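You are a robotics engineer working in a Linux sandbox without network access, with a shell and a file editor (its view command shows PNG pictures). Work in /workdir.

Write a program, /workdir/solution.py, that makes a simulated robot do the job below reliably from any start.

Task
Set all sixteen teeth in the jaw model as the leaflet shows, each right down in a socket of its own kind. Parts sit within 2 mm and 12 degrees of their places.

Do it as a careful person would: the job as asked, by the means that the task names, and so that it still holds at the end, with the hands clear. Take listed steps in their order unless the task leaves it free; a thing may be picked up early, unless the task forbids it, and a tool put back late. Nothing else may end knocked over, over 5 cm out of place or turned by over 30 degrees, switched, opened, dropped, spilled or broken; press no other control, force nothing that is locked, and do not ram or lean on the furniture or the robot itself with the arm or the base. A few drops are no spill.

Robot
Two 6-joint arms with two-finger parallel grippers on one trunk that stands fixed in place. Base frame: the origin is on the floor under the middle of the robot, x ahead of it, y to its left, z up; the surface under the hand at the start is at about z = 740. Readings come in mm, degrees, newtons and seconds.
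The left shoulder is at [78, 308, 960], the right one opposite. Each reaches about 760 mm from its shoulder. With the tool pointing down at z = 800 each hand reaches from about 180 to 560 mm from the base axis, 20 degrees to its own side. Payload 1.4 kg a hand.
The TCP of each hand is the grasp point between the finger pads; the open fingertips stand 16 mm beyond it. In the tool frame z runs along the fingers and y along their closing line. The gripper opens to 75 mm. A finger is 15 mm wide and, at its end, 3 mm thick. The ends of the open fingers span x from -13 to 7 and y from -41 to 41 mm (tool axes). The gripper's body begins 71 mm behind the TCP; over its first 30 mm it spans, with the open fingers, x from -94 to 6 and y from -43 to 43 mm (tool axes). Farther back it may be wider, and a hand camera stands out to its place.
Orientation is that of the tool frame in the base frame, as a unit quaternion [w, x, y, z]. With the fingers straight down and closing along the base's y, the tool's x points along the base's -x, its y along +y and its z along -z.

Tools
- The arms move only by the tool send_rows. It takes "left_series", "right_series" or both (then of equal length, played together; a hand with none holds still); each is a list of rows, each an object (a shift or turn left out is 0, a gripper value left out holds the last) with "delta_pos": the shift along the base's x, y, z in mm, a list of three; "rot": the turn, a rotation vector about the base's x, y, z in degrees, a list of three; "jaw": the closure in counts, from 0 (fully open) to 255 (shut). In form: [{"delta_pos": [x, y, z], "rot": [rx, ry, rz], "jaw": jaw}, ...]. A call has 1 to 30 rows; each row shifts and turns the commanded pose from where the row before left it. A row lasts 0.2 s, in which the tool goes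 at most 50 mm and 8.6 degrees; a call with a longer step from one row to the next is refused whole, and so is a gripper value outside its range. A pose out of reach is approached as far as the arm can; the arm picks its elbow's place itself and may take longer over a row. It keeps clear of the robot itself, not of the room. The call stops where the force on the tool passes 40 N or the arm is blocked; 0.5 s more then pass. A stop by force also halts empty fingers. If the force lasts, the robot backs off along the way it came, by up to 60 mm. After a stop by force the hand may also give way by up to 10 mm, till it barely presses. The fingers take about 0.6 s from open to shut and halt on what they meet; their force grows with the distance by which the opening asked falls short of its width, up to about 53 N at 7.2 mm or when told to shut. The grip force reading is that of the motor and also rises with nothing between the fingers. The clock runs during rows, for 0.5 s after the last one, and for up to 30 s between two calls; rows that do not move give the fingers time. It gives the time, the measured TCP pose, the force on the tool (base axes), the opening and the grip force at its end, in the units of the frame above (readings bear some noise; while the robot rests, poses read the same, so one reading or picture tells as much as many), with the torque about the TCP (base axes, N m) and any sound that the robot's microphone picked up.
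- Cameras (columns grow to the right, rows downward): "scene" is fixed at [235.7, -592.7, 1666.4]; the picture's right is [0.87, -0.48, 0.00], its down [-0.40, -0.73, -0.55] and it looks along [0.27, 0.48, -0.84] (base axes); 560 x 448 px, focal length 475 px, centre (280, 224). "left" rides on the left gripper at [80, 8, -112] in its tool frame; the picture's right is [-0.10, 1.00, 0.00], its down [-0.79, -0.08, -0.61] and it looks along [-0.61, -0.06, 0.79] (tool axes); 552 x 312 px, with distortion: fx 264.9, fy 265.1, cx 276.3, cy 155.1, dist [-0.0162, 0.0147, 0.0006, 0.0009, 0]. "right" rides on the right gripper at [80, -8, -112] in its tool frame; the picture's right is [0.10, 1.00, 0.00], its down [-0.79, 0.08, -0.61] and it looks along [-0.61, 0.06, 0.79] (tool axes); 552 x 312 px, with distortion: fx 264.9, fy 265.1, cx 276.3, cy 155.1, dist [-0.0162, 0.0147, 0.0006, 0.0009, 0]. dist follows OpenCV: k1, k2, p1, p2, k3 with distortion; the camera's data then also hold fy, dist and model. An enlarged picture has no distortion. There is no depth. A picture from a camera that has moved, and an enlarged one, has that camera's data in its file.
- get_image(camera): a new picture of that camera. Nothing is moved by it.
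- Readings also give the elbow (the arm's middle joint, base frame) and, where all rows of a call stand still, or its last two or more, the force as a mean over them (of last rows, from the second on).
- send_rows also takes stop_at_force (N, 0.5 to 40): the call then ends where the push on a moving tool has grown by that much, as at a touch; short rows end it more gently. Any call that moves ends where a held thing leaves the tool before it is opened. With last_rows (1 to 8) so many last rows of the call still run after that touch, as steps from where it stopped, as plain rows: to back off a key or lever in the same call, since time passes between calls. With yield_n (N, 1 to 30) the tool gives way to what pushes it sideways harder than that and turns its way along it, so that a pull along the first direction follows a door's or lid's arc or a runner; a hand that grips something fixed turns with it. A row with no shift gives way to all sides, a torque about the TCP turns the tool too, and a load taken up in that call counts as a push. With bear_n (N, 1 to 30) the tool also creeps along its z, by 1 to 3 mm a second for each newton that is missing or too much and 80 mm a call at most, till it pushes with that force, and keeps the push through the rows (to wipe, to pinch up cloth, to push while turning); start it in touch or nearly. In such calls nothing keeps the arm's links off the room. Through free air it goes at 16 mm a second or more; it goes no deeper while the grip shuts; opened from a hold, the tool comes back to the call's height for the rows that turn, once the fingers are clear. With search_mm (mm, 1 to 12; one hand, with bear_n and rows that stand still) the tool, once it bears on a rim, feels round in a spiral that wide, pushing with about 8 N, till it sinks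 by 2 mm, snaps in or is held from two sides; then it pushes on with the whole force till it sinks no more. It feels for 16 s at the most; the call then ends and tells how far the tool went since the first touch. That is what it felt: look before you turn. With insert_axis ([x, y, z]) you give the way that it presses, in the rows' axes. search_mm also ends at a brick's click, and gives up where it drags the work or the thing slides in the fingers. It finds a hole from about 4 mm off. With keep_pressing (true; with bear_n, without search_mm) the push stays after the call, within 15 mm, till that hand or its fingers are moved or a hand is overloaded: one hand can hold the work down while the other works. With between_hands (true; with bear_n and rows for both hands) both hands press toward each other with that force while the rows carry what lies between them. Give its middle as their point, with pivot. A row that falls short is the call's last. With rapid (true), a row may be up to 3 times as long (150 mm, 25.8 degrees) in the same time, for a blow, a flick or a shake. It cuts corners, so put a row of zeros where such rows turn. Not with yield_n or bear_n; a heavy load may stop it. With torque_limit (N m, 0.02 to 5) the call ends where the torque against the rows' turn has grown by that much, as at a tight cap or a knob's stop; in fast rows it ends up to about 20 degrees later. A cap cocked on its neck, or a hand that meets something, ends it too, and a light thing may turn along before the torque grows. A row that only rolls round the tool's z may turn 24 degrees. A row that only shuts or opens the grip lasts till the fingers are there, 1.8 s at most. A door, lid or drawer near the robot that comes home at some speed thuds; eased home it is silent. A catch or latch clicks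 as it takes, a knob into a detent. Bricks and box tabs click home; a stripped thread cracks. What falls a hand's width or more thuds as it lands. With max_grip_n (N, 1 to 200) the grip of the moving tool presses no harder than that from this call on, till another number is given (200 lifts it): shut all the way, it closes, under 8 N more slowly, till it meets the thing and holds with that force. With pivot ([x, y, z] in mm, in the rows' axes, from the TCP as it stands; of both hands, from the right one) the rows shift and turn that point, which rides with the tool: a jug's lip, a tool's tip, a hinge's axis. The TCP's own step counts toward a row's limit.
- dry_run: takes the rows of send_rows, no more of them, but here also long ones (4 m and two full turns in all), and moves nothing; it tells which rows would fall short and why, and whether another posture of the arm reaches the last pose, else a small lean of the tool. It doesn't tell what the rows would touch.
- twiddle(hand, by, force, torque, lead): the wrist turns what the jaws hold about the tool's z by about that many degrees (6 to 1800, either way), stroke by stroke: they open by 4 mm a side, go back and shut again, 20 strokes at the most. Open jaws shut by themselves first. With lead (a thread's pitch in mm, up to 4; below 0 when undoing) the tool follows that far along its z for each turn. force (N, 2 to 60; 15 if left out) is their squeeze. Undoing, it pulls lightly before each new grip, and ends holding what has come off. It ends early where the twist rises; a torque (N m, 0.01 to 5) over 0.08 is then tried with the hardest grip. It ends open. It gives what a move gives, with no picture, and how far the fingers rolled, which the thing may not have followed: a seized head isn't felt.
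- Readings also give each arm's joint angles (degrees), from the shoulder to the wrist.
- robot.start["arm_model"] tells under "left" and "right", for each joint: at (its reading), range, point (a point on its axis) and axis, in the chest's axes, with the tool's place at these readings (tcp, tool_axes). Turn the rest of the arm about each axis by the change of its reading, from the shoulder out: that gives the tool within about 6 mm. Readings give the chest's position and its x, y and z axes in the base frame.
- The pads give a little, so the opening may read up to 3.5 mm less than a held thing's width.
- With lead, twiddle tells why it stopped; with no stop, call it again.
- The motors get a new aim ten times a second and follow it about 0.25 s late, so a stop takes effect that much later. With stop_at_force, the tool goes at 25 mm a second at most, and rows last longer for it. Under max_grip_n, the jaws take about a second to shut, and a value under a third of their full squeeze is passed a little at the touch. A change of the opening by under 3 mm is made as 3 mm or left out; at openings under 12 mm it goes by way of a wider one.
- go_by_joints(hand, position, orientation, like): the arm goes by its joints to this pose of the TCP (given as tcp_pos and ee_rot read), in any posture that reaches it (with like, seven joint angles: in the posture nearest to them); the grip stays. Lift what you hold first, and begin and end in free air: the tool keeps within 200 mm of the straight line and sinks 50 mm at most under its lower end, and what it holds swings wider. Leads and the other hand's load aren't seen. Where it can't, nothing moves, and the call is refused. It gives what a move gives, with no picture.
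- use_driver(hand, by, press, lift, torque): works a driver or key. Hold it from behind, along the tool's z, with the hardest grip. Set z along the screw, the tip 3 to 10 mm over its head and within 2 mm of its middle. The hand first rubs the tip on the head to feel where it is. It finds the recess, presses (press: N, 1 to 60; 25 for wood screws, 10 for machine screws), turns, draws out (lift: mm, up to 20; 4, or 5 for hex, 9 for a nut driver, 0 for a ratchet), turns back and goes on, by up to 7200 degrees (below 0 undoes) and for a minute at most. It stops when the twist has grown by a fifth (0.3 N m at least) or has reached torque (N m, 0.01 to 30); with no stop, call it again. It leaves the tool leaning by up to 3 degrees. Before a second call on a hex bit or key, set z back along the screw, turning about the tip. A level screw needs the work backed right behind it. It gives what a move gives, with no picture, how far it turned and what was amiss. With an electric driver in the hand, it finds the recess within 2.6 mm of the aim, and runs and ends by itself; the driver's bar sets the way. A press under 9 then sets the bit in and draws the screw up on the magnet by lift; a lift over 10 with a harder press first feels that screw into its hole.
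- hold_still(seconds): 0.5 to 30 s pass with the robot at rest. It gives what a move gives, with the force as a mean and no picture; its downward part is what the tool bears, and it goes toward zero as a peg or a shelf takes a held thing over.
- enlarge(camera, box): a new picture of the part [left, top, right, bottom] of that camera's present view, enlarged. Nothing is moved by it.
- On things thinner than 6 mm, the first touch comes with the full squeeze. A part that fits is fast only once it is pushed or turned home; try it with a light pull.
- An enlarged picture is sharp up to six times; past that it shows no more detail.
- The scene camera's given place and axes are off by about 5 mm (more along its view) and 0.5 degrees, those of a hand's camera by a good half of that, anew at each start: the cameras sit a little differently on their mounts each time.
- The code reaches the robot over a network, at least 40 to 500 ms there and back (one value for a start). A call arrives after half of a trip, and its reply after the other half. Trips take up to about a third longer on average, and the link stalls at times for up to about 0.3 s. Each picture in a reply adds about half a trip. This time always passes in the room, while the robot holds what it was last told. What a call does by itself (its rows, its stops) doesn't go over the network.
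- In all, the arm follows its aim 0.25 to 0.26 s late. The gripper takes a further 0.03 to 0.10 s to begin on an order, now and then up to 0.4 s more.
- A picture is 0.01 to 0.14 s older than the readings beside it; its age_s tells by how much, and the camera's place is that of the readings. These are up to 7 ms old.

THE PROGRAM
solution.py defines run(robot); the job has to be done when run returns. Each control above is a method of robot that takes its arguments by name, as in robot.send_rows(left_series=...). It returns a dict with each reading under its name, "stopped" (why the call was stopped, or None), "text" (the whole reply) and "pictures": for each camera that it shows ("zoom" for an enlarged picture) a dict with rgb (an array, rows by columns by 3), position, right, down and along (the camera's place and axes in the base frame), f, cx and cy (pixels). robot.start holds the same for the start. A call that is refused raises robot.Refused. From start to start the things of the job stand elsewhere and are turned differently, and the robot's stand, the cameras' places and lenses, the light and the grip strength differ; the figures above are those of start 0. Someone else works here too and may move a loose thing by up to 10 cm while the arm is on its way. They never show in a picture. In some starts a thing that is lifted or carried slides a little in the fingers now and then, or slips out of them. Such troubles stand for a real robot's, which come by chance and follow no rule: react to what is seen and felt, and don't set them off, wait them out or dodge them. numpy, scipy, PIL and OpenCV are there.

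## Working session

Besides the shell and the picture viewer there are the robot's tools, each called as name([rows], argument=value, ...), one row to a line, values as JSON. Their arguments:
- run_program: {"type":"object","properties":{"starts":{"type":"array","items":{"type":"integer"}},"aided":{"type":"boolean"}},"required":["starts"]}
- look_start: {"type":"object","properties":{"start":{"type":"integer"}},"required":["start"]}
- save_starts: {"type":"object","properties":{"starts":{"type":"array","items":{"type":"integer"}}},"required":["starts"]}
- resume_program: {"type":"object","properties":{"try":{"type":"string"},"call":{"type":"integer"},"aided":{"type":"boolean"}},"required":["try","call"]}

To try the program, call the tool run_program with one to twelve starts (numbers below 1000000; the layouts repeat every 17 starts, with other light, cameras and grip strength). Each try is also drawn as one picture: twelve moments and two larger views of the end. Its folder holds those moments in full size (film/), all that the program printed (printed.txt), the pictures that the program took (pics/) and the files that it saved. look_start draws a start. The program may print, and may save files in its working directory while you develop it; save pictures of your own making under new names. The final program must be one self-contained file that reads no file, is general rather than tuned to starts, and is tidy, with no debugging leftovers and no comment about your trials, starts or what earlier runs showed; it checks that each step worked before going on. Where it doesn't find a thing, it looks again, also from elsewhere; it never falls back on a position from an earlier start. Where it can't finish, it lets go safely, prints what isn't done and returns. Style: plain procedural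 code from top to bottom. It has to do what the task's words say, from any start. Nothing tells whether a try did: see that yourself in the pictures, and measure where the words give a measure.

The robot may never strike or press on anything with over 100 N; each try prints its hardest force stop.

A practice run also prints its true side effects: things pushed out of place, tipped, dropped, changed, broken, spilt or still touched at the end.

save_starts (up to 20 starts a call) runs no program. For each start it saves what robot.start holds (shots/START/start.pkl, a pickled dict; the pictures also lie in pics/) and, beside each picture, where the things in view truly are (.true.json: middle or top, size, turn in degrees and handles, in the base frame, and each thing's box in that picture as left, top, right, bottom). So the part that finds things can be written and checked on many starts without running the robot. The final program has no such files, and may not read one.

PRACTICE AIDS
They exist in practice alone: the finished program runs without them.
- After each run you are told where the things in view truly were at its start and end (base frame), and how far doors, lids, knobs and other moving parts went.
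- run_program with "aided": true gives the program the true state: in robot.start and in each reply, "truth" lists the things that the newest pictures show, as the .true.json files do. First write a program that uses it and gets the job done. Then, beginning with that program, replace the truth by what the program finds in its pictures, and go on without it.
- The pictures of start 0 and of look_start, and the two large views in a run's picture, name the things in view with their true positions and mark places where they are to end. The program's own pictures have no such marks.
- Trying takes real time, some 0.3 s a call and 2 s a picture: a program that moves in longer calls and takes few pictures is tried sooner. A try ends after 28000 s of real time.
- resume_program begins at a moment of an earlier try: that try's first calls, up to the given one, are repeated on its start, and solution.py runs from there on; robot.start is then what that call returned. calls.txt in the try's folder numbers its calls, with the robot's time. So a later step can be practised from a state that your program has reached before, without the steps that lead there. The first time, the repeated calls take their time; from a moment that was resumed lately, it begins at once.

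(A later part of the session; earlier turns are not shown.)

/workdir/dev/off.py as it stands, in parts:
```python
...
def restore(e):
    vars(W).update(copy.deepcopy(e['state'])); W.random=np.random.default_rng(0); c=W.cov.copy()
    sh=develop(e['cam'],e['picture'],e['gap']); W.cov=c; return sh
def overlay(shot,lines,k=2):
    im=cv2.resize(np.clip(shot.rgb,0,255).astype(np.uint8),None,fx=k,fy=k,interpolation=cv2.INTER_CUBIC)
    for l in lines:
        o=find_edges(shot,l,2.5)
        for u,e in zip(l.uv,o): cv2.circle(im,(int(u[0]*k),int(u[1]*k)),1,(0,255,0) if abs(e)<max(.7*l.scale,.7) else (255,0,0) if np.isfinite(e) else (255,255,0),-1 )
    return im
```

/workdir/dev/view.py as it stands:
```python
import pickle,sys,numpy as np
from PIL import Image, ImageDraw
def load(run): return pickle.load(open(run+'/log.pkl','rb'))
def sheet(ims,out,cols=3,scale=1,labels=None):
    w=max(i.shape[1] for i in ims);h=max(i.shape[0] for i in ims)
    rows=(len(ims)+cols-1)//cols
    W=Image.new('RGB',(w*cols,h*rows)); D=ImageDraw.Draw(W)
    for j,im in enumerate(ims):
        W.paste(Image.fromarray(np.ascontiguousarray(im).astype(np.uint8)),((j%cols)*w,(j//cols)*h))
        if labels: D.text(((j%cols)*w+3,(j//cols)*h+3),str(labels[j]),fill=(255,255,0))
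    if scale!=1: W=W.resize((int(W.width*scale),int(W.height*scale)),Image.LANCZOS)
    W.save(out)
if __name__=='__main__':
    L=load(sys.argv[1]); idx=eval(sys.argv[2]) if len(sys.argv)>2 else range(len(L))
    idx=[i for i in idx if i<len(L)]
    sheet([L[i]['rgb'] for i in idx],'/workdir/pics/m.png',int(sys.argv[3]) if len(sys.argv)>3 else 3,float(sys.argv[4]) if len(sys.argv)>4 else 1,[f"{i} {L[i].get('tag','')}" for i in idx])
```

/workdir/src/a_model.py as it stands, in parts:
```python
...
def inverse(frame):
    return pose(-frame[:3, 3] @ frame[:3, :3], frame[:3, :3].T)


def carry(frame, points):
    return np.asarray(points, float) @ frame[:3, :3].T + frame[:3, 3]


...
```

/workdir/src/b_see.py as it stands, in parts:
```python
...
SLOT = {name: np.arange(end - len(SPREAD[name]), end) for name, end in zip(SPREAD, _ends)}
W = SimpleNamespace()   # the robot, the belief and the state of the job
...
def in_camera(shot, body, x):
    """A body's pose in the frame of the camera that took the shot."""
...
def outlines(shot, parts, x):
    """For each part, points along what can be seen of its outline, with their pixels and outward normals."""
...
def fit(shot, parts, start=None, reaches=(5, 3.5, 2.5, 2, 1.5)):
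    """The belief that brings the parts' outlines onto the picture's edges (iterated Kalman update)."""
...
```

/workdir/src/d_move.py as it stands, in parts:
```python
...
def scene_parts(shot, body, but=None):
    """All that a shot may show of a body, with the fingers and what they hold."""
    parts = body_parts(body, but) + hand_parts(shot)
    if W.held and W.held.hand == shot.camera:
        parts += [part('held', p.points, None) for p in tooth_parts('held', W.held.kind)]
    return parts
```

```bash
cd /workdir && cat src/c_plan.py src/d_move.py
```

```text
# ---------------------------------------------------------------- room to move

def hand_points(hand, gap):
    """Points on the underside of fingers, gripper and camera, each with the clearance it needs."""
    points = []
    for z in np.linspace(16, -52, 18):
        back, thick = (np.interp(-z, -FINGER[:, 0], FINGER[:, k]) for k in (1, 2))
        points += [(x, side * (gap / 2 + y), z, 1.5) for x in np.linspace(back, 7, 4) for y in (0, thick / 2, thick) for side in (1, -1)]
    for y in np.linspace(-1, 1, 9):
        points += [(x, y * (gap / 2 + 33), -55, 4) for x in np.linspace(-94, 8, 8)]
        points += [(x, y * half, z, 4) for x in (-94, 8) for half, z in ((gap / 2 + 33, -68), (45, -88))]
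    camera = np.array([83, 8 * SIDE[hand], -112])
    for way in itertools.product((-1, 0, 1), repeat=3):
        if any(way):
            points.append((*(camera + 16 * np.array(way) / np.linalg.norm(way)), 5))
    points += [(x, x * camera[1] / 83, -110, 4) for x in (10, 30, 50)]
    return np.array(points)


def height_map(but=None):
    """The height of whatever stands on the table, in cells of 1 mm from x = 0, y = -900."""
    blocks = []

    def block(frame, x0, x1, y0, y1, top):
        blocks.append((top, carry(frame, [(x0, y0, 0), (x1, y0, 0), (x1, y1, 0), (x0, y1, 0)])))

    jaw = thing('jaw')
    block(jaw, -40, 220, -132, 132, TABLE_Z + 13)
    for distance, height in ((250, 60), (270, 160), (305, 280)):   # the leaflet leans back behind the jaw
        block(jaw, distance, 600, -900, 900, TABLE_Z + height)
    for side in (1, -1):
        block(jaw, 186, 236, side * 88, side * 128, GUM_Z + 36)
        block(jaw, 145, 600, side * 485, side * 900, TABLE_Z + 280)   # the bench beyond the work counts as taken
    for tray in TRAYS:
        block(thing(tray), -TRAY_HALF[0] - 2, TRAY_HALF[0] + 2, -TRAY_HALF[1] - 2, TRAY_HALF[1] + 2, TRAY_Z)
    for hole in W.holes:
        frame = seat(hole)
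        if hole.body == 'jaw':
            block(frame, -24, 24, -23, 23, GUM_Z)
        if hole.full and hole is not but:
            for (_, a0, b0), (z, a1, b1) in zip(CROWN[hole.kind], CROWN[hole.kind][1:]):
                blocks.append((frame[2, 3] + z, carry(frame, rings([(0, max(a0, a1) + 1, max(b0, b1) + 1)]))))
    heights = np.full((1100, 1800), TABLE_Z, np.float32)
    for top, corners in sorted(blocks, key=lambda item: item[0]):
        cv2.fillPoly(heights, [np.round(corners[:, 1::-1] + [900, 0]).astype(np.int32)], float(top))
    return heights


def clearance(heights, frames, points):
    """For each tool pose, the least height by which the points clear things, beyond what they need."""
    at = points[:, :3] @ frames[:, :3, :3].transpose(0, 2, 1) + frames[:, None, :3, 3]
    below = heights[np.clip(at[..., 0] + 0.5, 0, 1099).astype(int), np.clip(at[..., 1] + 900.5, 0, 1799).astype(int)]
    return (at[..., 2] - points[:, 3] - below).min(1)


def reach_cost(hand, frames, least=3):
    """Zero well within the arm's range, rising toward its limits, infinite beyond them."""
    q, spare = read_joints(hand, frames)
    room = np.min([spare - least, 85 - abs(q[..., 3]), 78 - abs(q[..., 4] - 90), 114 - abs(q[..., 5]),
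                   80 - abs(q[..., 0]), 135 - q[..., 2]], 0)
    return np.where(room > 0, 1.5 * np.exp(-np.maximum(room, 0) / 4), np.inf)


def pose_cost(hand, frames, rise, heights, gap):
    """The cost of working at each tool pose, coming down to it from rise above."""
    cost = reach_cost(hand, frames) + reach_cost(hand, raised(frames, rise), 2) / 2
    fine = np.isfinite(cost)
    if fine.any():
        points = hand_points(hand, gap)
        tips, rest = (clearance(heights, frames[fine], points[which]) for which in (points[:, 2] > -5, points[:, 2] <= -5))
        cost[fine] += np.where(np.minimum(tips, rest) > 0, np.exp(-np.maximum(rest, 0) / 4), np.inf)
    return cost


# ---------------------------------------------------------------- choosing grips

HALF_TURN = flat(0, 0, 0, 180)
PAD = np.array([0.5, 0, 11])   # the spot between the pads that takes the crown
# A grip: across the tooth (0) or along the row (1), pitch, roll.
GRIPS = np.array(list(itertools.product((0, 1), range(-15, 67, 3), (0, -5, 5, -10, 10, -15, 15))))
GRIP_HEIGHT = {WISDOM: (9, 10), MOLAR: (10, 11), PREMOLAR: (11, 12), CANINE: (11, 16), INCISOR: (9, 22)}
GRIP_COST = 1.5 * GRIPS[:, 0] + ((GRIPS[:, 1] - 15) / 40) ** 2 + 0.3 * abs(GRIPS[:, 2])
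# A way to let go: height over the seat, lean, twist.
RELEASES = sorted(((0.12 * lift + 0.4 * lean + 0.15 * abs(twist), lift, lean, twist)
                   for lift in (4, 9, 13, 17) for lean in (0, 7) for twist in (0, -8, 8)))


def width(kind, axis):
    return 2 * max(section[2 - axis] for section in CROWN[kind])


def grip_poses(kind):
    """The tool's pose in the tooth's frame for every grip."""
    frames = []
    for axis, pitch, roll in GRIPS:
        rotation = pointing(90 * axis, pitch, roll)
        corners = np.array([(x, y * (width(kind, axis) / 2 + 8), 16) for x in (-6, 7) for y in (1, -1)])
        height = max(GRIP_HEIGHT[kind][axis], 2.5 - ((corners - PAD) @ rotation[2]).min())
        frames.append(pose([0, 0, height] - rotation @ PAD, rotation))
    return np.array(frames)


def pick_costs(hand, hole, grips):
    """For every grip on the tooth in this hole: its cost and the tooth's frame to use (it has two like sides)."""
    heights, costs = height_map(hole), np.zeros((2, len(grips)))
    for k, flip in enumerate((np.eye(4), HALF_TURN)):
        for axis in (0, 1):
            own = GRIPS[:, 0] == axis
            costs[k, own] = pose_cost(hand, seat(hole) @ flip @ grips[own], 38, heights, width(hole.kind, axis) + 10)
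    return costs.min(0), np.array([np.eye(4), HALF_TURN])[costs.argmin(0)]


def place_costs(hand, hole, grips, gap, heights):
    """For every grip: the cost of the best way to let go into this hole, and the tooth's pose in the hole's frame."""
    best, frames = np.full(len(grips), np.inf), np.tile(np.eye(4), (len(grips), 1, 1))
    across = abs(grips[:, 1, 1]) > abs(grips[:, 0, 1])
    for (base, lift, lean, twist), flip, axis in itertools.product(RELEASES, (0, 180), (0, 1)):
        todo = np.nonzero((best > base) & (across != axis))[0]
        if len(todo):
            tooth = flat(0, 0, 0, flip + twist) @ nudge([0, 0, 0, lean * axis, -lean * (1 - axis), 0]) @ pose((0, 0, lift))
            cost = base + pose_cost(hand, seat(hole) @ tooth @ grips[todo], 33 - lift, heights, gap[todo].max() + 6)
            better = cost < best[todo]
            best[todo[better]], frames[todo[better]] = cost[better], tooth
    return best, frames


def plan(kind):
    """The next tooth of this kind to move, such that the others still find a socket each."""
    sources = [hole for hole in W.holes if hole.kind == kind and hole.full and hole.body != 'jaw']
    sockets = [hole for hole in W.holes if hole.kind == kind and not hole.full and hole.body == 'jaw']
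    grips, heights = grip_poses(kind), height_map()
    gap = np.array([width(kind, axis) for axis in GRIPS[:, 0]])
    table, moves = np.full((len(sources), len(sockets)), 999.0), {}
    for hand in SIDE:
        picks = [pick_costs(hand, hole, grips) for hole in sources]
        some = np.nonzero(np.isfinite([cost for cost, _ in picks]).any(0))[0]
        for j, socket in enumerate(sockets):
            placing = place_costs(hand, socket, grips[some], gap[some], heights)[0]
            for i, (picking, flips) in enumerate(picks):
                total = picking[some] + placing + GRIP_COST[some]
                if len(some) and total.min() < table[i, j]:
                    k = some[total.argmin()]
                    table[i, j] = total.min()
                    moves[i, j] = SimpleNamespace(hand=hand, source=sources[i], target=socket, grip=flips[k] @ grips[k],
                                                  width=gap[k], cost=total.min(), style=GRIPS[k])
    pairs = [pair for pair in zip(*linear_sum_assignment(table)) if pair in moves]
    return moves[min(pairs, key=lambda pair: table[pair])] if pairs else None


# ---------------------------------------------------------------- moving

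class Trouble(Exception):
    """A step has not worked."""


def note(reply):
    for hand in SIDE:
        w, *rest = reply[hand + '_ee_rot']
        W.read[hand] = pose(reply[hand + '_tcp_pos'], Rotation.from_quat([*rest, w]).as_matrix())
        W.gap[hand] = reply[hand + '_finger_gap']
    return reply


def tool(hand):
    """Where the tool truly is."""
    return true_tool(hand, joints(hand, W.read[hand])[0], W.x)


def apart(a, b):
    """How far apart two poses are, a degree counting as 0.7 mm."""
    return np.hypot(np.linalg.norm(a[:3, 3] - b[:3, 3]), 0.7 * np.linalg.norm(turn_of(a[:3, :3] @ b[:3, :3].T)))


def follow(hand, frames, pace=40, **options):
    """Command these poses one after the other. False if the arm was stopped."""
    rows = []
    for frame in frames:
        shift, spin = frame[:3, 3] - W.command[hand][:3, 3], turn_of(frame[:3, :3] @ W.command[hand][:3, :3].T)
        count = int(max(np.linalg.norm(shift) / pace, np.linalg.norm(spin) / 7)) + 1
        rows += [{'delta_pos': (shift / count).tolist(), 'rot': (spin / count).tolist()}] * count
        W.command[hand] = frame
    for first in range(0, len(rows), 30):
        reply = note(W.robot.send_rows(**{hand + '_series': rows[first:first + 30]}, **options))
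        if reply['stopped']:
            W.command[hand] = W.read[hand]
            return False
    return True


def steer(hand, goal, pace=12, **options):
    """Move the tool straight by what parts it from the goal."""
    target, now, command = forward(hand, read_joints(hand, goal)[0]), W.read[hand], W.command[hand]
    frame = pose(command[:3, 3] + target[:3, 3] - now[:3, 3], target[:3, :3] @ now[:3, :3].T @ command[:3, :3])
    return follow(hand, [frame], pace, **options)


def settle(hand, goal, within=0.8, tries=4):
    """Steer to the goal until the soft joints have truly got there."""
    for _ in range(tries):
        if apart(tool(hand), goal) < within:
            break
        if not steer(hand, goal):
            raise Trouble('the hand met something')


def within_reach(hand, goal):
    """The goal, drawn back toward the shoulder as far as the arm needs."""
    for _ in range(5):
        missing = 3 - read_joints(hand, goal)[1]
        way = np.array([60, SIDE[hand] * 300]) - goal[:2, 3]
        goal = pose((*(max(missing, 0) * way / np.linalg.norm(way)), 0)) @ goal
    return goal


def route(hand, start, end):
    """A way through joint space from start to end, lifted at the shoulder as far as needed to clear everything."""
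    heights, points = height_map(), hand_points(hand, max(W.gap[hand], 40))
    if W.held and W.held.hand == hand:
        points = np.vstack([points, np.pad(carry(held_pose(), root_points(W.held.kind)), ((0, 0), (0, 1)))])
    heights = cv2.dilate(heights, np.ones((13, 13)))
    options = []
    for lift in (0, 4, 8, 12, 17, 23, 30):
        corners = [start, end]
        corners[1:1] = [q + [0, -lift, 0, np.clip(84 - q[3], 0, lift), 0, 0] for q in corners]
        legs = [np.linspace(a, b, int(np.max(abs(b - a) / [3, 3, 3, 5, 5, 5])) + 2)[1:] for a, b in zip(corners, corners[1:])]
        room = clearance(heights, np.array([true_tool(hand, q, W.x) for q in np.linspace(corners[1], corners[2], 40)]), points).min()
        options.append((room, np.vstack(legs if lift else legs[1:2])))
        if room > 15:
            break
    return max(options, key=lambda option: option[0])[1]


def travel(hand, goal=None, q=None):
    """Swing through free air to a pose of the tool, or to these joint readings."""
    if hand != W.active:
        other, W.active = W.active, hand
        if other:
            park(other)
    end = read_joints(hand, within_reach(hand, goal))[0] if q is None else q
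    way = route(hand, joints(hand, W.command[hand])[0], end)
    if not follow(hand, [forward(hand, q) for q in way]):
        raise Trouble('the arm was stopped on its way')


def park(hand):
    end = joints(hand, pose((170, SIDE[hand] * 500, 1010), pointing(SIDE[hand] * 60, 0)))[0]
    follow(hand, [forward(hand, q) for q in route(hand, joints(hand, W.command[hand])[0], end)])


def set_gap(hand, gap):
    note(W.robot.send_rows(**{hand + '_series': [{'jaw': int(round(255 * (1 - min(gap, 75) / 75)))}]}))


def held_pose():
    """The held tooth in the tool's frame."""
    return W.tooth @ nudge(W.x[SLOT['tooth']])


# ---------------------------------------------------------------- looking

WIDE, CLOSE = (0, 0, 552, 312), (104, 0, 448, 195)


def take(camera, box=None):
    if box is None:
        return develop(camera, W.robot.get_image(camera=camera)['pictures'][camera], 0)
    return develop(camera, W.robot.enlarge(camera=camera, box=list(box))['pictures']['zoom'], W.gap.get(camera, 0))


def view_pose(hand, point, distance, pitch=0, swing=0):
    """A tool pose whose camera has the point just above the fingertips in its picture."""
    radial = np.degrees(np.arctan2(point[1] - SIDE[hand] * 300, point[0] - 60))
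    frames, costs = [], []
    for yaw, lean, further in itertools.product((0, -20, 20), range(-15, 60, 5), (0, -40, 40)):
        rotation = pointing(radial + swing + yaw, lean)
        camera = point - (distance + further) * rotation @ [-0.39, 0, 0.92]
        frames.append(pose(camera - rotation @ W.mount[hand][:3, 3], rotation))
        costs.append(abs(yaw) / 10 + abs(lean - pitch) / 5 + abs(further) / 20)
    frames = np.array(frames)
    costs = costs + reach_cost(hand, frames, 10) + 999 * (clearance(height_map(), frames, hand_points(hand, 75)) < 40)
    return frames[costs.argmin()] if costs.min() < 999 else None


def look_at(hand, point, distance, pitch=0, swing=0):
    goal = view_pose(hand, np.asarray(point, float), distance, pitch, swing)
    if goal is None:
        raise Trouble('no view of the place')
    travel(hand, goal)
    return take(hand, WIDE)


def scene_parts(shot, body, but=None):
    """All that a shot may show of a body, with the fingers and what they hold."""
    parts = body_parts(body, but) + hand_parts(shot)
    if W.held and W.held.hand == shot.camera:
        parts += [part('held', p.points, None) for p in tooth_parts('held', W.held.kind)]
    return parts
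```

```bash
cd /workdir && cat src/e_job.py dev/hooks.py dev/off.py dev/ov.py
```

```text
# ---------------------------------------------------------------- finding the things

def begin(robot):
    start = robot.start
    vars(W).clear()
    W.robot, W.read, W.gap, W.last_q, W.random = robot, {}, {}, {}, np.random.default_rng(0)
    note(start)
    W.command, W.active, W.held, W.tooth = dict(W.read), None, None, np.eye(4)
    W.gains = {camera: grey_gains(picture['rgb']) for camera, picture in start['pictures'].items()}
    W.mount = {hand: inverse(W.read[hand]) @ picture_pose(start['pictures'][hand]) for hand in SIDE}
    W.x, W.cov = np.zeros(_ends[-1]), np.diag(np.square(np.concatenate(list(SPREAD.values()))))
    W.holes = [SimpleNamespace(body='jaw', kind=kind, frame=flat(x, side * y, 0, side * yaw), full=False)
               for side in (1, -1) for kind, x, y, yaw in SOCKETS]
    W.holes += [SimpleNamespace(body=tray, kind=WISDOM, frame=flat(x, y, 0, 0), full=True) for tray in TRAYS for x, y in TRAY_HOLES]
    W.x[SLOT['jaw']] = 520, 0, GUM_Z, 0
    for tray in TRAYS:
        W.x[SLOT[tray]] = 520, 0, TRAY_Z, 0


def measure_camera(hand):
    """Find where the hand's camera sits, from the fingertips in its picture."""
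    shot = take(hand, (138, 50, 414, 206))
    result = fit(shot, hand_parts(shot, 'finger'), None, (12, 9, 6, 4, 3, 2, 1.5))
    if result.share > 0.75:
        accept(result)
    return result.share > 0.75


def name_teeth(shot, tray):
    """How well each kind of crown matches each hole of a tray."""
    scores = []
    for hole in W.holes:
        if hole.body == tray:
            row = []
            for kind in ORDER:
                lines = outlines(shot, [hole_part(hole, kind, True)] + hand_parts(shot), W.x)
                offsets = np.concatenate([find_edges(shot, line, 3) / line.scale for line in lines] + [[np.nan] * 5])
                row.append(np.nan_to_num(np.exp(-offsets ** 2 / 2)).mean())
            scores.append(row)
    return np.array(scores)


def survey():
    for hand in SIDE:
        park(hand)
    shot = take('scene')
    x = likeliest(shot, W.x, 'jaw', 330, np.arange(-45, 46, 3))
    believe('jaw', x[SLOT['jaw']], SPREAD['jaw'])
    keep_off = [(carry(thing('jaw'), (90, 0, 0)), 190)]
    for tray in TRAYS:
        x = likeliest(shot, W.x, tray, 600, np.arange(-180, 0, 4), keep_off)
        believe(tray, x[SLOT[tray]], SPREAD[tray])
        keep_off.append((x[SLOT[tray]], 130))
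    scores = {}
    for hand, tray in zip(SIDE, sorted(TRAYS, key=lambda tray: -thing(tray)[1, 3])):
        middle = carry(thing('jaw'), (70, 0, 0))
        for k, (distance, pitch) in enumerate(((380, 0), (300, 35))):
            shot = look_at(hand, middle, distance, pitch)
            if k == 0:
                measure_camera(hand)
            accept(lock_on(shot, 'jaw', scene_parts(shot, 'jaw')))
        shot = look_at(hand, thing(tray)[:3, 3], 330)
        measure_camera(hand)
        accept(lock_on(shot, tray, [rim_part(tray)] + hand_parts(shot), 0.75))
        scores[tray] = name_teeth(shot, tray)
        for hole, row in zip([hole for hole in W.holes if hole.body == tray], scores[tray]):
            hole.kind = ORDER[row.argmax()]
        accept(fit(shot, scene_parts(shot, tray)))
        print(scores[tray].round(2), name_teeth(shot, tray).round(2))


# ---------------------------------------------------------------- picking and placing

def track(hand, body, box):
    shot = take(hand, box)
    result = fit(shot, scene_parts(shot, body), None, (8, 5, 3.5, 2.5, 2, 1.5))
    if result.share < 0.5:
        raise Trouble('lost sight of the ' + body)
    accept(result)
    return shot


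def see_held(shot):
    result = fit(shot, tooth_parts('held', W.held.kind) + hand_parts(shot))
    accept(result)


def pick(move):
    hand, hole = move.hand, move.source
    set_gap(hand, move.width + 10)
    travel(hand, raised(seat(hole) @ move.grip, 45))
    track(hand, hole.body, WIDE)
    settle(hand, raised(seat(hole) @ move.grip, 26), 1.5)
    track(hand, hole.body, CLOSE)
    settle(hand, raised(seat(hole) @ move.grip, 24))
    settle(hand, seat(hole) @ move.grip)
    note(W.robot.send_rows(**{hand + '_series': [{'jaw': 255}]}, max_grip_n=25))
    if abs(W.gap[hand] - move.width + 1) > 3:
        raise Trouble('the fingers did not close on the tooth')
    W.tooth = inverse(tool(hand)) @ seat(hole)
    W.tooth[1, 3] -= carry(W.tooth, (0, 0, 10))[1]
    believe('tooth', 0, [1.2, 1.2, 1.2, 4, 4, 4])
    W.held, hole.full = SimpleNamespace(hand=hand, kind=hole.kind), False
    steer(hand, within_reach(hand, raised(tool(hand), 42)), 8)
    see_held(take(hand, CLOSE))


def place(hand, hole):
    cost, release = place_costs(hand, hole, inverse(held_pose())[None], np.array([W.gap[hand]]), height_map())
    if np.isinf(cost[0]):
        raise Trouble('the socket is out of reach')
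    release = release[0]
    lift = np.linalg.norm(release[:3, 3])

    def goal(height):
        return within_reach(hand, seat(hole) @ release @ pose((0, 0, height - lift)) @ inverse(held_pose()))

    travel(hand, goal(62))
    settle(hand, goal(44), 2)
    track(hand, hole.body, WIDE)
    for _ in range(3):
        settle(hand, goal(34))
        see_held(track(hand, hole.body, CLOSE))
        if apart(tool(hand), goal(34)) < 1.5:
            break
    steer(hand, goal(20), 5)
    settle(hand, goal(lift), 1.5, 2)
    set_gap(hand, W.gap[hand] + 7)
    W.held, hole.full = None, True
    steer(hand, within_reach(hand, raised(tool(hand), 42)), 8)
    track(hand, hole.body, CLOSE)


def run(robot):
    begin(robot)
    survey()
    for kind in ORDER:
        while any(hole.kind == kind and hole.body == 'jaw' and not hole.full for hole in W.holes):
            move = plan(kind)
            pick(move)
            place(move.hand, move.target)
    park(W.active)


# ======== development hooks
import pickle, copy, sys, traceback, time
np.set_printoptions(suppress=True, linewidth=170, precision=2)
_LOG = []; _F = open('trace.txt', 'w'); _T = {'t': 0, 'n': 0}
def _say(*a): print(*a, file=_F, flush=True)
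def _hname(h): return f"{h.body}#{[id(o) for o in W.holes].index(id(h))}:{h.kind[:3]}"
def _state(): return copy.deepcopy({k: v for k, v in vars(W).items() if k not in ('robot', 'random')})
_develop = develop
def develop(camera, picture, gap):
    shot = _develop(camera, picture, gap)
    shot.index = len(_LOG)
    _LOG.append(dict(picture={k: v for k, v in picture.items()}, cam=camera, rgb=picture['rgb'], gap=gap, state=_state(), tag=sys._getframe(2).f_code.co_name, fits=[]))
    return shot
_accept = accept
def accept(r):
    if _LOG:
        _LOG[-1]['fits'].append([(l.part.look, l.uv) for l in r.lines])
    d = ''
    for b in sorted({l.part.body for l in r.lines}):
        p = np.concatenate([l.points for l in r.lines if l.part.body == b]).mean(0)
        a0, a1 = in_camera(r.shot, b, W.x), in_camera(r.shot, b, r.x)
        d += f" {b} moved {carry(inverse(a0) @ a1, p) - p}"
        if b in ('held', 'tooth'): d += f" x {r.x[SLOT['tooth']]}"
    _say(f"   pic {r.shot.index} {sys._getframe(1).f_code.co_name} share {r.share:.2f}/{r.count} att {getattr(r, 'attempt', '')}{d}")
    _accept(r)
_fit = fit
def fit(shot, *a, **k):
    r = _fit(shot, *a, **k); r.shot = shot; return r
_note = note
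def note(reply):
    _T['t'] = reply['time']; _T['n'] += 1; _T['r'] = reply
    if reply.get('stopped'): _say('   STOP', reply['stopped'], reply['text'][:300].replace('\n', ' '))
    elif 'text' in reply and any(w in reply['text'] for w in ('short', 'sound', 'heard', 'thud', 'click')): _say('   TEXT', reply['text'][:300].replace('\n', ' '))
    return _note(reply)
_steer = steer
def steer(hand, goal, *a, **k):
    before = goal[:3, 3] - tool(hand)[:3, 3]
    ok = _steer(hand, goal, *a, **k); t = tool(hand)
    _say(f"      steer {before} -> {goal[:3, 3] - t[:3, 3]} rot {turn_of(goal[:3, :3] @ t[:3, :3].T)} F {_T['r'][hand + '_wrist_force']} gap {W.gap[hand]} t {_T['t']}")
    return ok
_pick = pick
def pick(move):
    _say(f"PICK call {_T['n']} t {_T['t']} {move.hand} {_hname(move.source)} -> {_hname(move.target)} {move.style} cost {move.cost:.1f} seat {seat(move.source)[:3, 3]} -> {seat(move.target)[:3, 3]}")
    return _pick(move)
_place_costs = place_costs
def place_costs(hand, hole, grips, *a):
    c, f = _place_costs(hand, hole, grips, *a)
    if len(grips) == 1: _say(f"  PLACE cost {c} at {f[0][:3, 3]} rot {turn_of(f[0][:3, :3])} gap {W.gap[hand]}")
    return c, f
_run = run
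def run(robot):
    try: (experiment if 'experiment' in globals() else _run)(robot)
    except BaseException: print(traceback.format_exc()[-900:]); _say(traceback.format_exc())
    finally:
        _say('END', _T['t'], {k: W.x[v].round(1).tolist() for k, v in SLOT.items()})
        _say('SEATS', [(h.kind[:3], seat(h)[:3, 3].round(1).tolist(), round(turn_of(seat(h)[:3, :3])[2])) for h in W.holes if h.body == 'jaw'])
        pickle.dump(_LOG, open('log.pkl', 'wb'))
import sys,pickle,time,copy; sys.path.insert(0,'/workdir/dev')
from view import load,sheet
for f in ('a_model','b_see','c_plan','d_move','e_job'): exec(open(f'/workdir/src/{f}.py').read())
np.set_printoptions(suppress=True,linewidth=170,precision=2)
LAYS=pickle.load(open('/workdir/dev/layouts.pkl','rb'))
FULLK={'mol':MOLAR,'inc':INCISOR,'pre':PREMOLAR,'wis':WISDOM,'can':CANINE}
LAY={'left':['mol','inc','pre','wis','can','mol','inc','pre'],'right':['pre','mol','inc','can','wis','inc','pre','mol']}
def setup(s):
    st=pickle.load(open(f'/workdir/shots/{s}/start.pkl','rb'))
    begin(SimpleNamespace(start=st))
    for b,h in zip(TRAYS,SIDE):
        for o,k in zip([o for o in W.holes if o.body==b],LAY[h]): o.kind=FULLK[k]
        x,y,a=LAYS[s][h]; W.x[SLOT[b]]=(x,y,TRAY_Z,a)
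    x,y,a=LAYS[s]['jaw']; W.x[SLOT['jaw']]=(x,y,GUM_Z,a)
    return st
def shotof(p): return develop(p['cam'],p,p['state'].get(p['cam']+'_finger_gap',0))
def restore(e):
    vars(W).update(copy.deepcopy(e['state'])); W.random=np.random.default_rng(0); c=W.cov.copy()
    sh=develop(e['cam'],e['picture'],e['gap']); W.cov=c; return sh
def overlay(shot,lines,k=2):
    im=cv2.resize(np.clip(shot.rgb,0,255).astype(np.uint8),None,fx=k,fy=k,interpolation=cv2.INTER_CUBIC)
    for l in lines:
        o=find_edges(shot,l,2.5)
        for u,e in zip(l.uv,o): cv2.circle(im,(int(u[0]*k),int(u[1]*k)),1,(0,255,0) if abs(e)<max(.7*l.scale,.7) else (255,0,0) if np.isfinite(e) else (255,255,0),-1 )
    return im
import sys,cv2,numpy as np; sys.path.insert(0,'/workdir/dev')
from view import *
import glob
run=glob.glob('/workdir/runs/'+sys.argv[1]+'*')[0]; L=load(run); idx=[i%len(L) for i in eval(sys.argv[2]) if i<len(L)]; ims=[]
k=float(sys.argv[4]) if len(sys.argv)>4 else 1
for i in idx:
    im=cv2.resize(L[i]['rgb'],None,fx=k,fy=k,interpolation=cv2.INTER_CUBIC if k>1 else cv2.INTER_AREA)
    for f in L[i]['fits']:
        for look,uv in f:
            for u in uv[::2]: cv2.circle(im,(int(u[0]*k),int(u[1]*k)),0 if k<1.3 else 1,(0,255,0) if look!='root' else (0,0,255),-1)
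    ims.append(im[:int(360*k)] if L[i]['cam']!='scene' else cv2.resize(im,None,fx=.7,fy=.7))
sheet(ims,'/workdir/pics/m.png',int(sys.argv[3]) if len(sys.argv)>3 else 3,1,[f"{i} {L[i]['cam']} {L[i]['tag']}" for i in idx])
```

```bash
cd /workdir && ls runs; ls runs/009*; cat runs/009*/trace.txt | cut -c1-220 | tail -60; python3 dev/ov.py 009 "range(15,22)" 3 1
```

```text
002_start1
003_start0
004_start0
005_start0
006_start0
007_start0
008_start0
008_start16
008_start2
008_start7
009_start1
calls.txt
film
film.png
log.pkl
pics
printed.txt
solution.py
trace.txt
PICK call 12 t 40.3 right tray 2#28:wis -> jaw#15:wis [ 0 42  0] cost 1.0 seat [ 503.87 -237.74  775.24] -> [ 651.84 -113.74  795.42]
   pic 11 track share 0.80/174 att  tray 2 moved [-1.01  2.88  0.42]
      steer [  2.19   0.55 -19.52] -> [-0.84 -0.27 -1.01] rot [ 0.18  0.07 -0.17] F [4.9, -0.8, 0.3] gap 36.8 t 48.2
   pic 12 track share 0.83/182 att  tray 2 moved [0.13 0.56 0.16]
      steer [-0.28 -0.48 -2.77] -> [0.2  1.04 0.33] rot [0.03 0.09 0.24] F [0.6, -0.1, -0.2] gap 36.8 t 49.2
      steer [0.2  1.04 0.33] -> [0.3  0.94 0.33] rot [0.03 0.09 0.24] F [0.0, 0.6, 0.7] gap 36.8 t 50.0
      steer [0.3  0.94 0.33] -> [ 0.4  -1.46  1.15] rot [-0.14 -0.35 -0.01] F [-6.7, 0.6, -0.5] gap 36.8 t 50.8
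      steer [ 0.4  -1.46  1.15] -> [-0.79  0.73 -0.37] rot [-0.15 -0.04  0.1 ] F [6.0, 0.8, -0.6] gap 36.8 t 51.5
      steer [ -0.79   0.73 -24.37] -> [-0.12  0.54 -1.95] rot [-0.16  0.16  0.01] F [-4.5, 1.5, 1.4] gap 36.8 t 52.7
      steer [-0.12  0.54 -1.95] -> [ 0.27 -0.45  0.76] rot [-0.05 -0.03 -0.15] F [-1.6, 0.7, 1.1] gap 36.8 t 53.5
      steer [ 0.27 -0.45  0.76] -> [ 0.07 -0.55  0.46] rot [-0.05 -0.03 -0.15] F [-1.6, -0.6, 0.6] gap 36.8 t 54.3
      steer [ 0.  0. 42.] -> [ 1.61 -0.28  5.48] rot [-0.09 -0.41 -0.07] F [0.1, 0.0, -0.5] gap 26.0 t 57.7
   pic 13 see_held share 0.70/98 att  held moved [ 0.5   0.14 -0.59] x [ 0.48  0.07 -0.64 -0.48 -1.39  1.62]
  PLACE cost [0.49] at [0. 0. 4.] rot [  0.  -0. 180.] gap 26.0
      steer [  0.39   1.35 -20.09] -> [ 0.08  0.21 -0.79] rot [-0.05 -0.16 -0.14] F [-5.4, -2.1, -0.1] gap 26.0 t 66.2
   pic 14 track share 1.00/72 att  jaw moved [-0.96 -3.27  2.06]
      steer [-1.11 -2.72 -8.73] -> [ 0.68 -0.74  1.95] rot [ 0.14 -0.23  0.08] F [1.5, 0.9, -0.3] gap 26.0 t 67.1
      steer [ 0.68 -0.74  1.95] -> [-0.22 -0.05  1.35] rot [ 0.02 -0.06  0.15] F [0.9, 0.7, 0.4] gap 26.0 t 67.9
      steer [-0.22 -0.05  1.35] -> [-0.02 -0.14  3.05] rot [ 0.02 -0.06  0.15] F [4.2, 0.5, 0.5] gap 26.0 t 68.7
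      steer [-0.02 -0.14  3.05] -> [0.47 0.66 2.45] rot [-0.03 -0.21 -0.11] F [4.2, 1.6, -0.5] gap 26.0 t 69.5
   pic 15 track share 1.00/87 att  jaw moved [-1.61 -1.42  2.23]
   pic 15 see_held share 0.64/98 att  held moved [0.52 0.04 0.03] x [ 1.    0.17 -0.61 -0.7  -1.19  0.37]
      steer [-0.69 -0.68  4.68] -> [-0.2  -0.63 -2.02] rot [0.1  0.22 0.2 ] F [3.4, 1.9, 0.8] gap 26.0 t 70.5
      steer [-0.2  -0.63 -2.02] -> [ 0.11 -0.2   0.68] rot [ 0.16  0.16 -0.28] F [1.9, 1.4, 0.5] gap 26.0 t 71.2
   pic 16 track share 1.00/78 att  jaw moved [-0.7  -0.2   0.06]
   pic 16 see_held share 0.64/98 att  held moved [0.38 0.02 0.06] x [ 1.34  0.21 -0.54 -0.75 -0.86 -0.12]
      steer [ -0.05  -0.43 -13.32] -> [-0.83 -0.59 -8.62] rot [-0.32  0.66  0.14] F [-4.8, -1.3, 0.7] gap 26.0 t 72.6
      steer [ -0.83  -0.59 -24.62] -> [0.91 0.34 0.66] rot [ 0.06 -0.28  0.09] F [5.2, 3.6, 0.0] gap 26.0 t 73.8
      steer [ 0.  0. 42.] -> [0.98 1.28 7.61] rot [ 0.23 -0.62  0.14] F [-6.0, -1.9, -1.0] gap 32.8 t 76.8
   pic 17 track share 0.81/100 att  jaw moved [-0.16 -0.54  0.36]
PICK call 37 t 76.8 left tray 1#19:wis -> jaw#7:wis [ 0 45  0] cost 1.2 seat [400.14 241.63 775.39] -> [662.02  78.93 795.6 ]
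   pic 18 track share 0.59/539 att  tray 1 moved [1.15 2.9  0.44]
      steer [  1.81  -3.15 -19.43] -> [-0.37 -0.73 -0.49] rot [0.23 0.14 0.03] F [-2.0, 0.3, 1.2] gap 36.8 t 91.8
   pic 19 track share 0.63/542 att  tray 1 moved [-0.33  0.05 -0.03]
      steer [-0.23 -0.52 -2.64] -> [-0.44 -0.01  0.4 ] rot [-0.09  0.09  0.03] F [1.2, -0.9, 0.3] gap 36.8 t 92.8
      steer [ -0.44  -0.01 -23.6 ] -> [ 0.    0.91 -0.23] rot [0.04 0.29 0.13] F [-0.9, 1.3, 0.5] gap 36.8 t 94.0
      steer [ 0.    0.91 -0.23] -> [ 0.17 -0.39  0.27] rot [-0.18 -0.26  0.06] F [-0.1, 0.0, 0.9] gap 36.8 t 94.8
      steer [ 0.  0. 42.] -> [ 2.26 -1.16  3.35] rot [-0.1  -0.35  0.03] F [-0.2, 0.8, -1.6] gap 25.6 t 97.9
   pic 20 see_held share 0.74/99 att  held moved [ 0.74 -0.1   0.21] x [ 0.7  -0.12  0.22 -0.7   0.89  0.67]
  PLACE cost [0.61] at [0. 0. 4.] rot [  0.  -0. 180.] gap 25.6
      steer [  1.28   0.6  -18.12] -> [ 1.99 -1.09  5.17] rot [-0.27 -0.52  0.19] F [-2.4, 1.0, -0.3] gap 25.6 t 107.2
      steer [ 1.99 -1.09  5.17] -> [-2.64  0.69 -2.76] rot [0.18 0.35 0.15] F [-8.9, 3.6, -1.0] gap 25.6 t 108.0
      steer [-2.64  0.69 -2.76] -> [0.49 0.35 1.92] rot [-0.05 -0.14 -0.08] F [-6.3, 3.9, 0.2] gap 25.6 t 108.8
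      steer [0.49 0.35 1.92] -> [ 0.02 -0.27  1.51] rot [-0.   -0.03  0.07] F [2.1, -0.5, -0.6] gap 25.6 t 109.6
Traceback (most recent call last):
  File "solution.py", line 934, in run
    try: (experiment if 'experiment' in globals() else _run)(robot)
         ~~~~~~~~~~~~~~~~~~~~~~~~~~~~~~~~~~~~~~~~~~~~~~~~~~~^^^^^^^
  File "solution.py", line 879, in run
    place(move.hand, move.target)
    ~~~~~^^^^^^^^^^^^^^^^^^^^^^^^
  File "solution.py", line 858, in place
    track(hand, hole.body, WIDE)
    ~~~~~^^^^^^^^^^^^^^^^^^^^^^^
  File "solution.py", line 816, in track
    raise Trouble('lost sight of the ' + body)
<run_path>.Trouble: lost sight of the jaw

END 109.6 {'scene': [0.0, 0.0, 0.0, 0.0, 0.0, 0.0], 'tooth': [0.7, -0.1, 0.2, -0.7, 0.9, 0.7], 'jaw': [491.6, -6.0, 795.7, -4.3], 'tray 1': [473.3, 296.3, 775.2, -121.4], 'tray 2': [477.7, -326.5, 775.1, -84.6], 'left jo
SEATS [('inc', [492.4, 4.5, 795.7], 78), ('inc', [499.7, 24.4, 795.7], 60), ('can', [515.8, 41.3, 795.7], 33), ('pre', [538.1, 52.5, 795.7], 22), ('pre', [561.1, 60.5, 795.7], 15), ('mol', [591.2, 67.3, 795.7], 11), ('mo
```

View /workdir/pics/m.png

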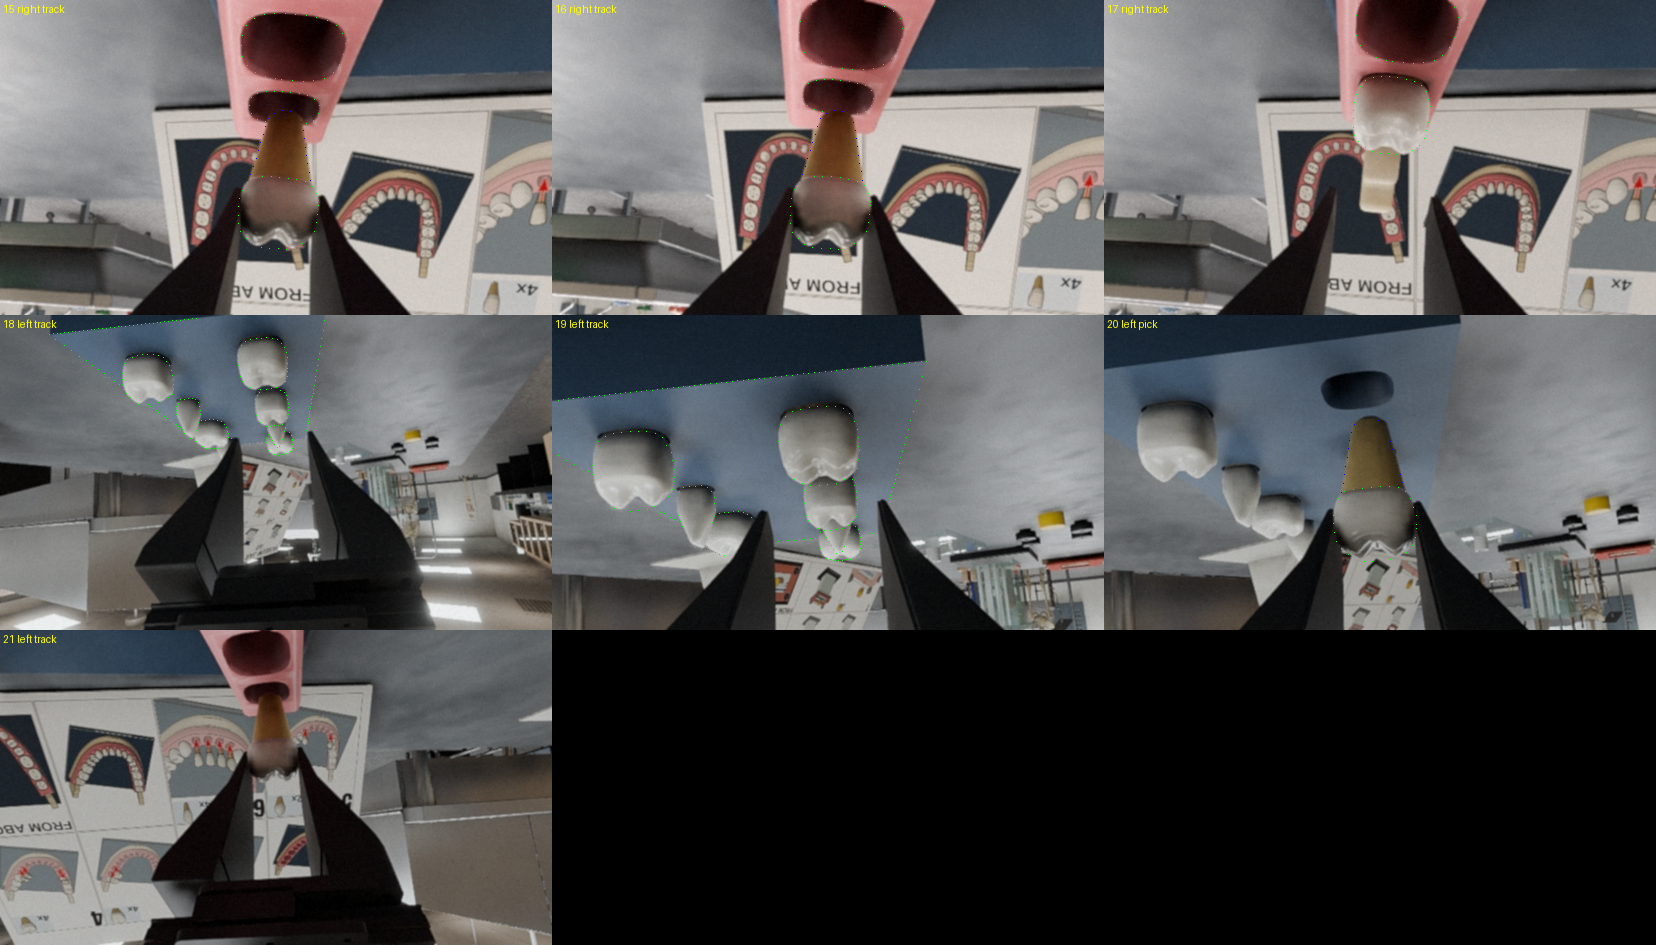

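```bash
cd /workdir && cat > dev/t7.py <<'E'
exec(open('/workdir/dev/off.py').read())
L=load('/workdir/runs/009_start1')
sh=restore(L[21]); parts=scene_parts(sh,'jaw')
print({k:(W.x[v].round(1).tolist()) for k,v in SLOT.items()})
print({k:(np.sqrt(np.diag(W.cov))[v].round(2).tolist()) for k,v in SLOT.items()})
ims=[overlay(sh,outlines(sh,parts,W.x))]
r=fit(sh,parts,None,(8,5,3.5,2.5,2,1.5)); print(r.share,r.count); ims.append(overlay(sh,r.lines))
best=None
for k in range(30):
    g=W.random.multivariate_normal(W.x,W.cov*4,check_valid='ignore')
    r=fit(sh,parts,g,(8,5,3.5,2.5,2,1.5)); 
    if best is None or r.share*r.count>best.share*best.count: best=r
    print(round(r.share,2),r.count,end='; ')
ims.append(overlay(sh,best.lines))
a0,a1=in_camera(sh,'jaw',W.x),in_camera(sh,'jaw',best.x); p=np.array([163,97,0]); print(carry(inverse(a0)@a1,p)-p)
for i in (14,):
    sh=restore(L[i]); parts=scene_parts(sh,'jaw'); ims.append(overlay(sh,outlines(sh,parts,W.x)))
sheet([im[:300,300:800] for im in ims],'/workdir/pics/m.png',4,1)
E
python3 dev/t7.py; cat runs/009*/trace.txt | cut -c1-220 | head -14; cat dev/view.py
```

```text
{'scene': [0.0, 0.0, 0.0, 0.0, 0.0, 0.0], 'tooth': [0.7, -0.1, 0.2, -0.7, 0.9, 0.7], 'jaw': [491.6, -6.0, 795.7, -4.3], 'tray 1': [473.3, 296.3, 775.2, -121.4], 'tray 2': [477.7, -326.5, 775.1, -84.6], 'left joints': [0.6, -1.6, 1.7, -1.9, 0.3, -3.2], 'left base': [-0.0, 5.9, -2.5, 0.1, 0.0, -0.0], 'left camera': [1.9, 1.3, 3.0, 0.3, 0.3, 0.1], 'right joints': [0.2, 0.3, 0.3, -0.5, 0.0, -0.9], 'right base': [6.9, -4.1, -5.1, -0.4, -0.3, 0.0], 'right camera': [-1.5, -0.2, -0.7, -0.3, 0.0, -0.1]}
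{'scene': [6.0, 6.0, 6.0, 0.5, 0.5, 0.5], 'tooth': [0.79, 0.19, 0.36, 0.59, 0.99, 2.92], 'jaw': [5.91, 6.13, 0.45, 0.66], 'tray 1': [6.67, 6.08, 0.48, 0.7], 'tray 2': [6.81, 6.11, 0.47, 0.7], 'left joints': [0.75, 0.73, 0.66, 0.47, 0.35, 0.45], 'left base': [6.91, 5.83, 1.87, 0.21, 0.24, 0.29], 'left camera': [0.64, 0.47, 0.3, 0.17, 0.23, 0.17], 'right joints': [0.67, 0.55, 0.73, 0.45, 0.33, 0.35], 'right base': [6.87, 5.76, 2.38, 0.2, 0.24, 0.29], 'right camera': [0.58, 0.45, 0.29, 0.16, 0.21, 0.17]}
0.24193548387096775 62
0.26 61; 1.0 77; 1.0 77; 0.12 33; 0.24 62; 0.24 62; 0.21 63; 0.17 46; 0.26 61; 1.0 77; 0.12 69; 1.0 77; 0.18 38; 1.0 77; 0.17 71; 0.18 61; 1.0 77; 0.27 74; 0.26 61; 0.26 61; 1.0 77; 0.26 61; 0.19 72; 0.02 66; 0.24 62; 0.26 61; 0.76 80; 0.29 62; 0.27 60; 0.24 63; [ 3.32 -0.56 12.25]
   pic 2 measure_camera share 0.91/70 att  tool moved [ 2.45 -2.4  -2.05]
   pic 1 survey share 0.96/389 att 0 jaw moved [-9.3  -0.5  -3.18]
   pic 3 survey share 0.99/448 att 0 jaw moved [ 1.03 -0.52  2.37]
   pic 5 measure_camera share 0.93/70 att  tool moved [-0.01 -0.02  0.09]
   pic 4 survey share 0.72/253 att 39 tray 1 moved [ 1.27 -4.51 -4.02]
   pic 4 survey share 0.72/552 att  tray 1 moved [ 0.08 -0.17  0.59]
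   pic 7 measure_camera share 1.00/68 att  tool moved [0.12 1.47 0.87]
   pic 6 survey share 0.97/388 att 0 jaw moved [-8.09 -2.4  -0.06]
   pic 8 survey share 0.97/451 att 0 jaw moved [-0.85 -0.26  2.47]
   pic 10 measure_camera share 1.00/68 att  tool moved [ 0.    0.   -0.01]
   pic 9 survey share 0.86/295 att 0 tray 2 moved [ 5.97 -6.1  -4.12]
   pic 9 survey share 0.78/592 att  tray 2 moved [-0.19  0.02  0.06]
PICK call 12 t 40.3 right tray 2#28:wis -> jaw#15:wis [ 0 42  0] cost 1.0 seat [ 503.87 -237.74  775.24] -> [ 651.84 -113.74  795.42]
   pic 11 track share 0.80/174 att  tray 2 moved [-1.01  2.88  0.42]
import pickle,sys,numpy as np
from PIL import Image, ImageDraw
def load(run): return pickle.load(open(run+'/log.pkl','rb'))
def sheet(ims,out,cols=3,scale=1,labels=None):
    w=max(i.shape[1] for i in ims);h=max(i.shape[0] for i in ims)
    rows=(len(ims)+cols-1)//cols
    W=Image.new('RGB',(w*cols,h*rows)); D=ImageDraw.Draw(W)
    for j,im in enumerate(ims):
        W.paste(Image.fromarray(np.ascontiguousarray(im).astype(np.uint8)),((j%cols)*w,(j//cols)*h))
        if labels: D.text(((j%cols)*w+3,(j//cols)*h+3),str(labels[j]),fill=(255,255,0))
    if scale!=1: W=W.resize((int(W.width*scale),int(W.height*scale)),Image.LANCZOS)
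    W.save(out)
if __name__=='__main__':
    L=load(sys.argv[1]); idx=eval(sys.argv[2]) if len(sys.argv)>2 else range(len(L))
    idx=[i for i in idx if i<len(L)]
    sheet([L[i]['rgb'] for i in idx],'/workdir/pics/m.png',int(sys.argv[3]) if len(sys.argv)>3 else 3,float(sys.argv[4]) if len(sys.argv)>4 else 1,[f"{i} {L[i].get('tag','')}" for i in idx])
```

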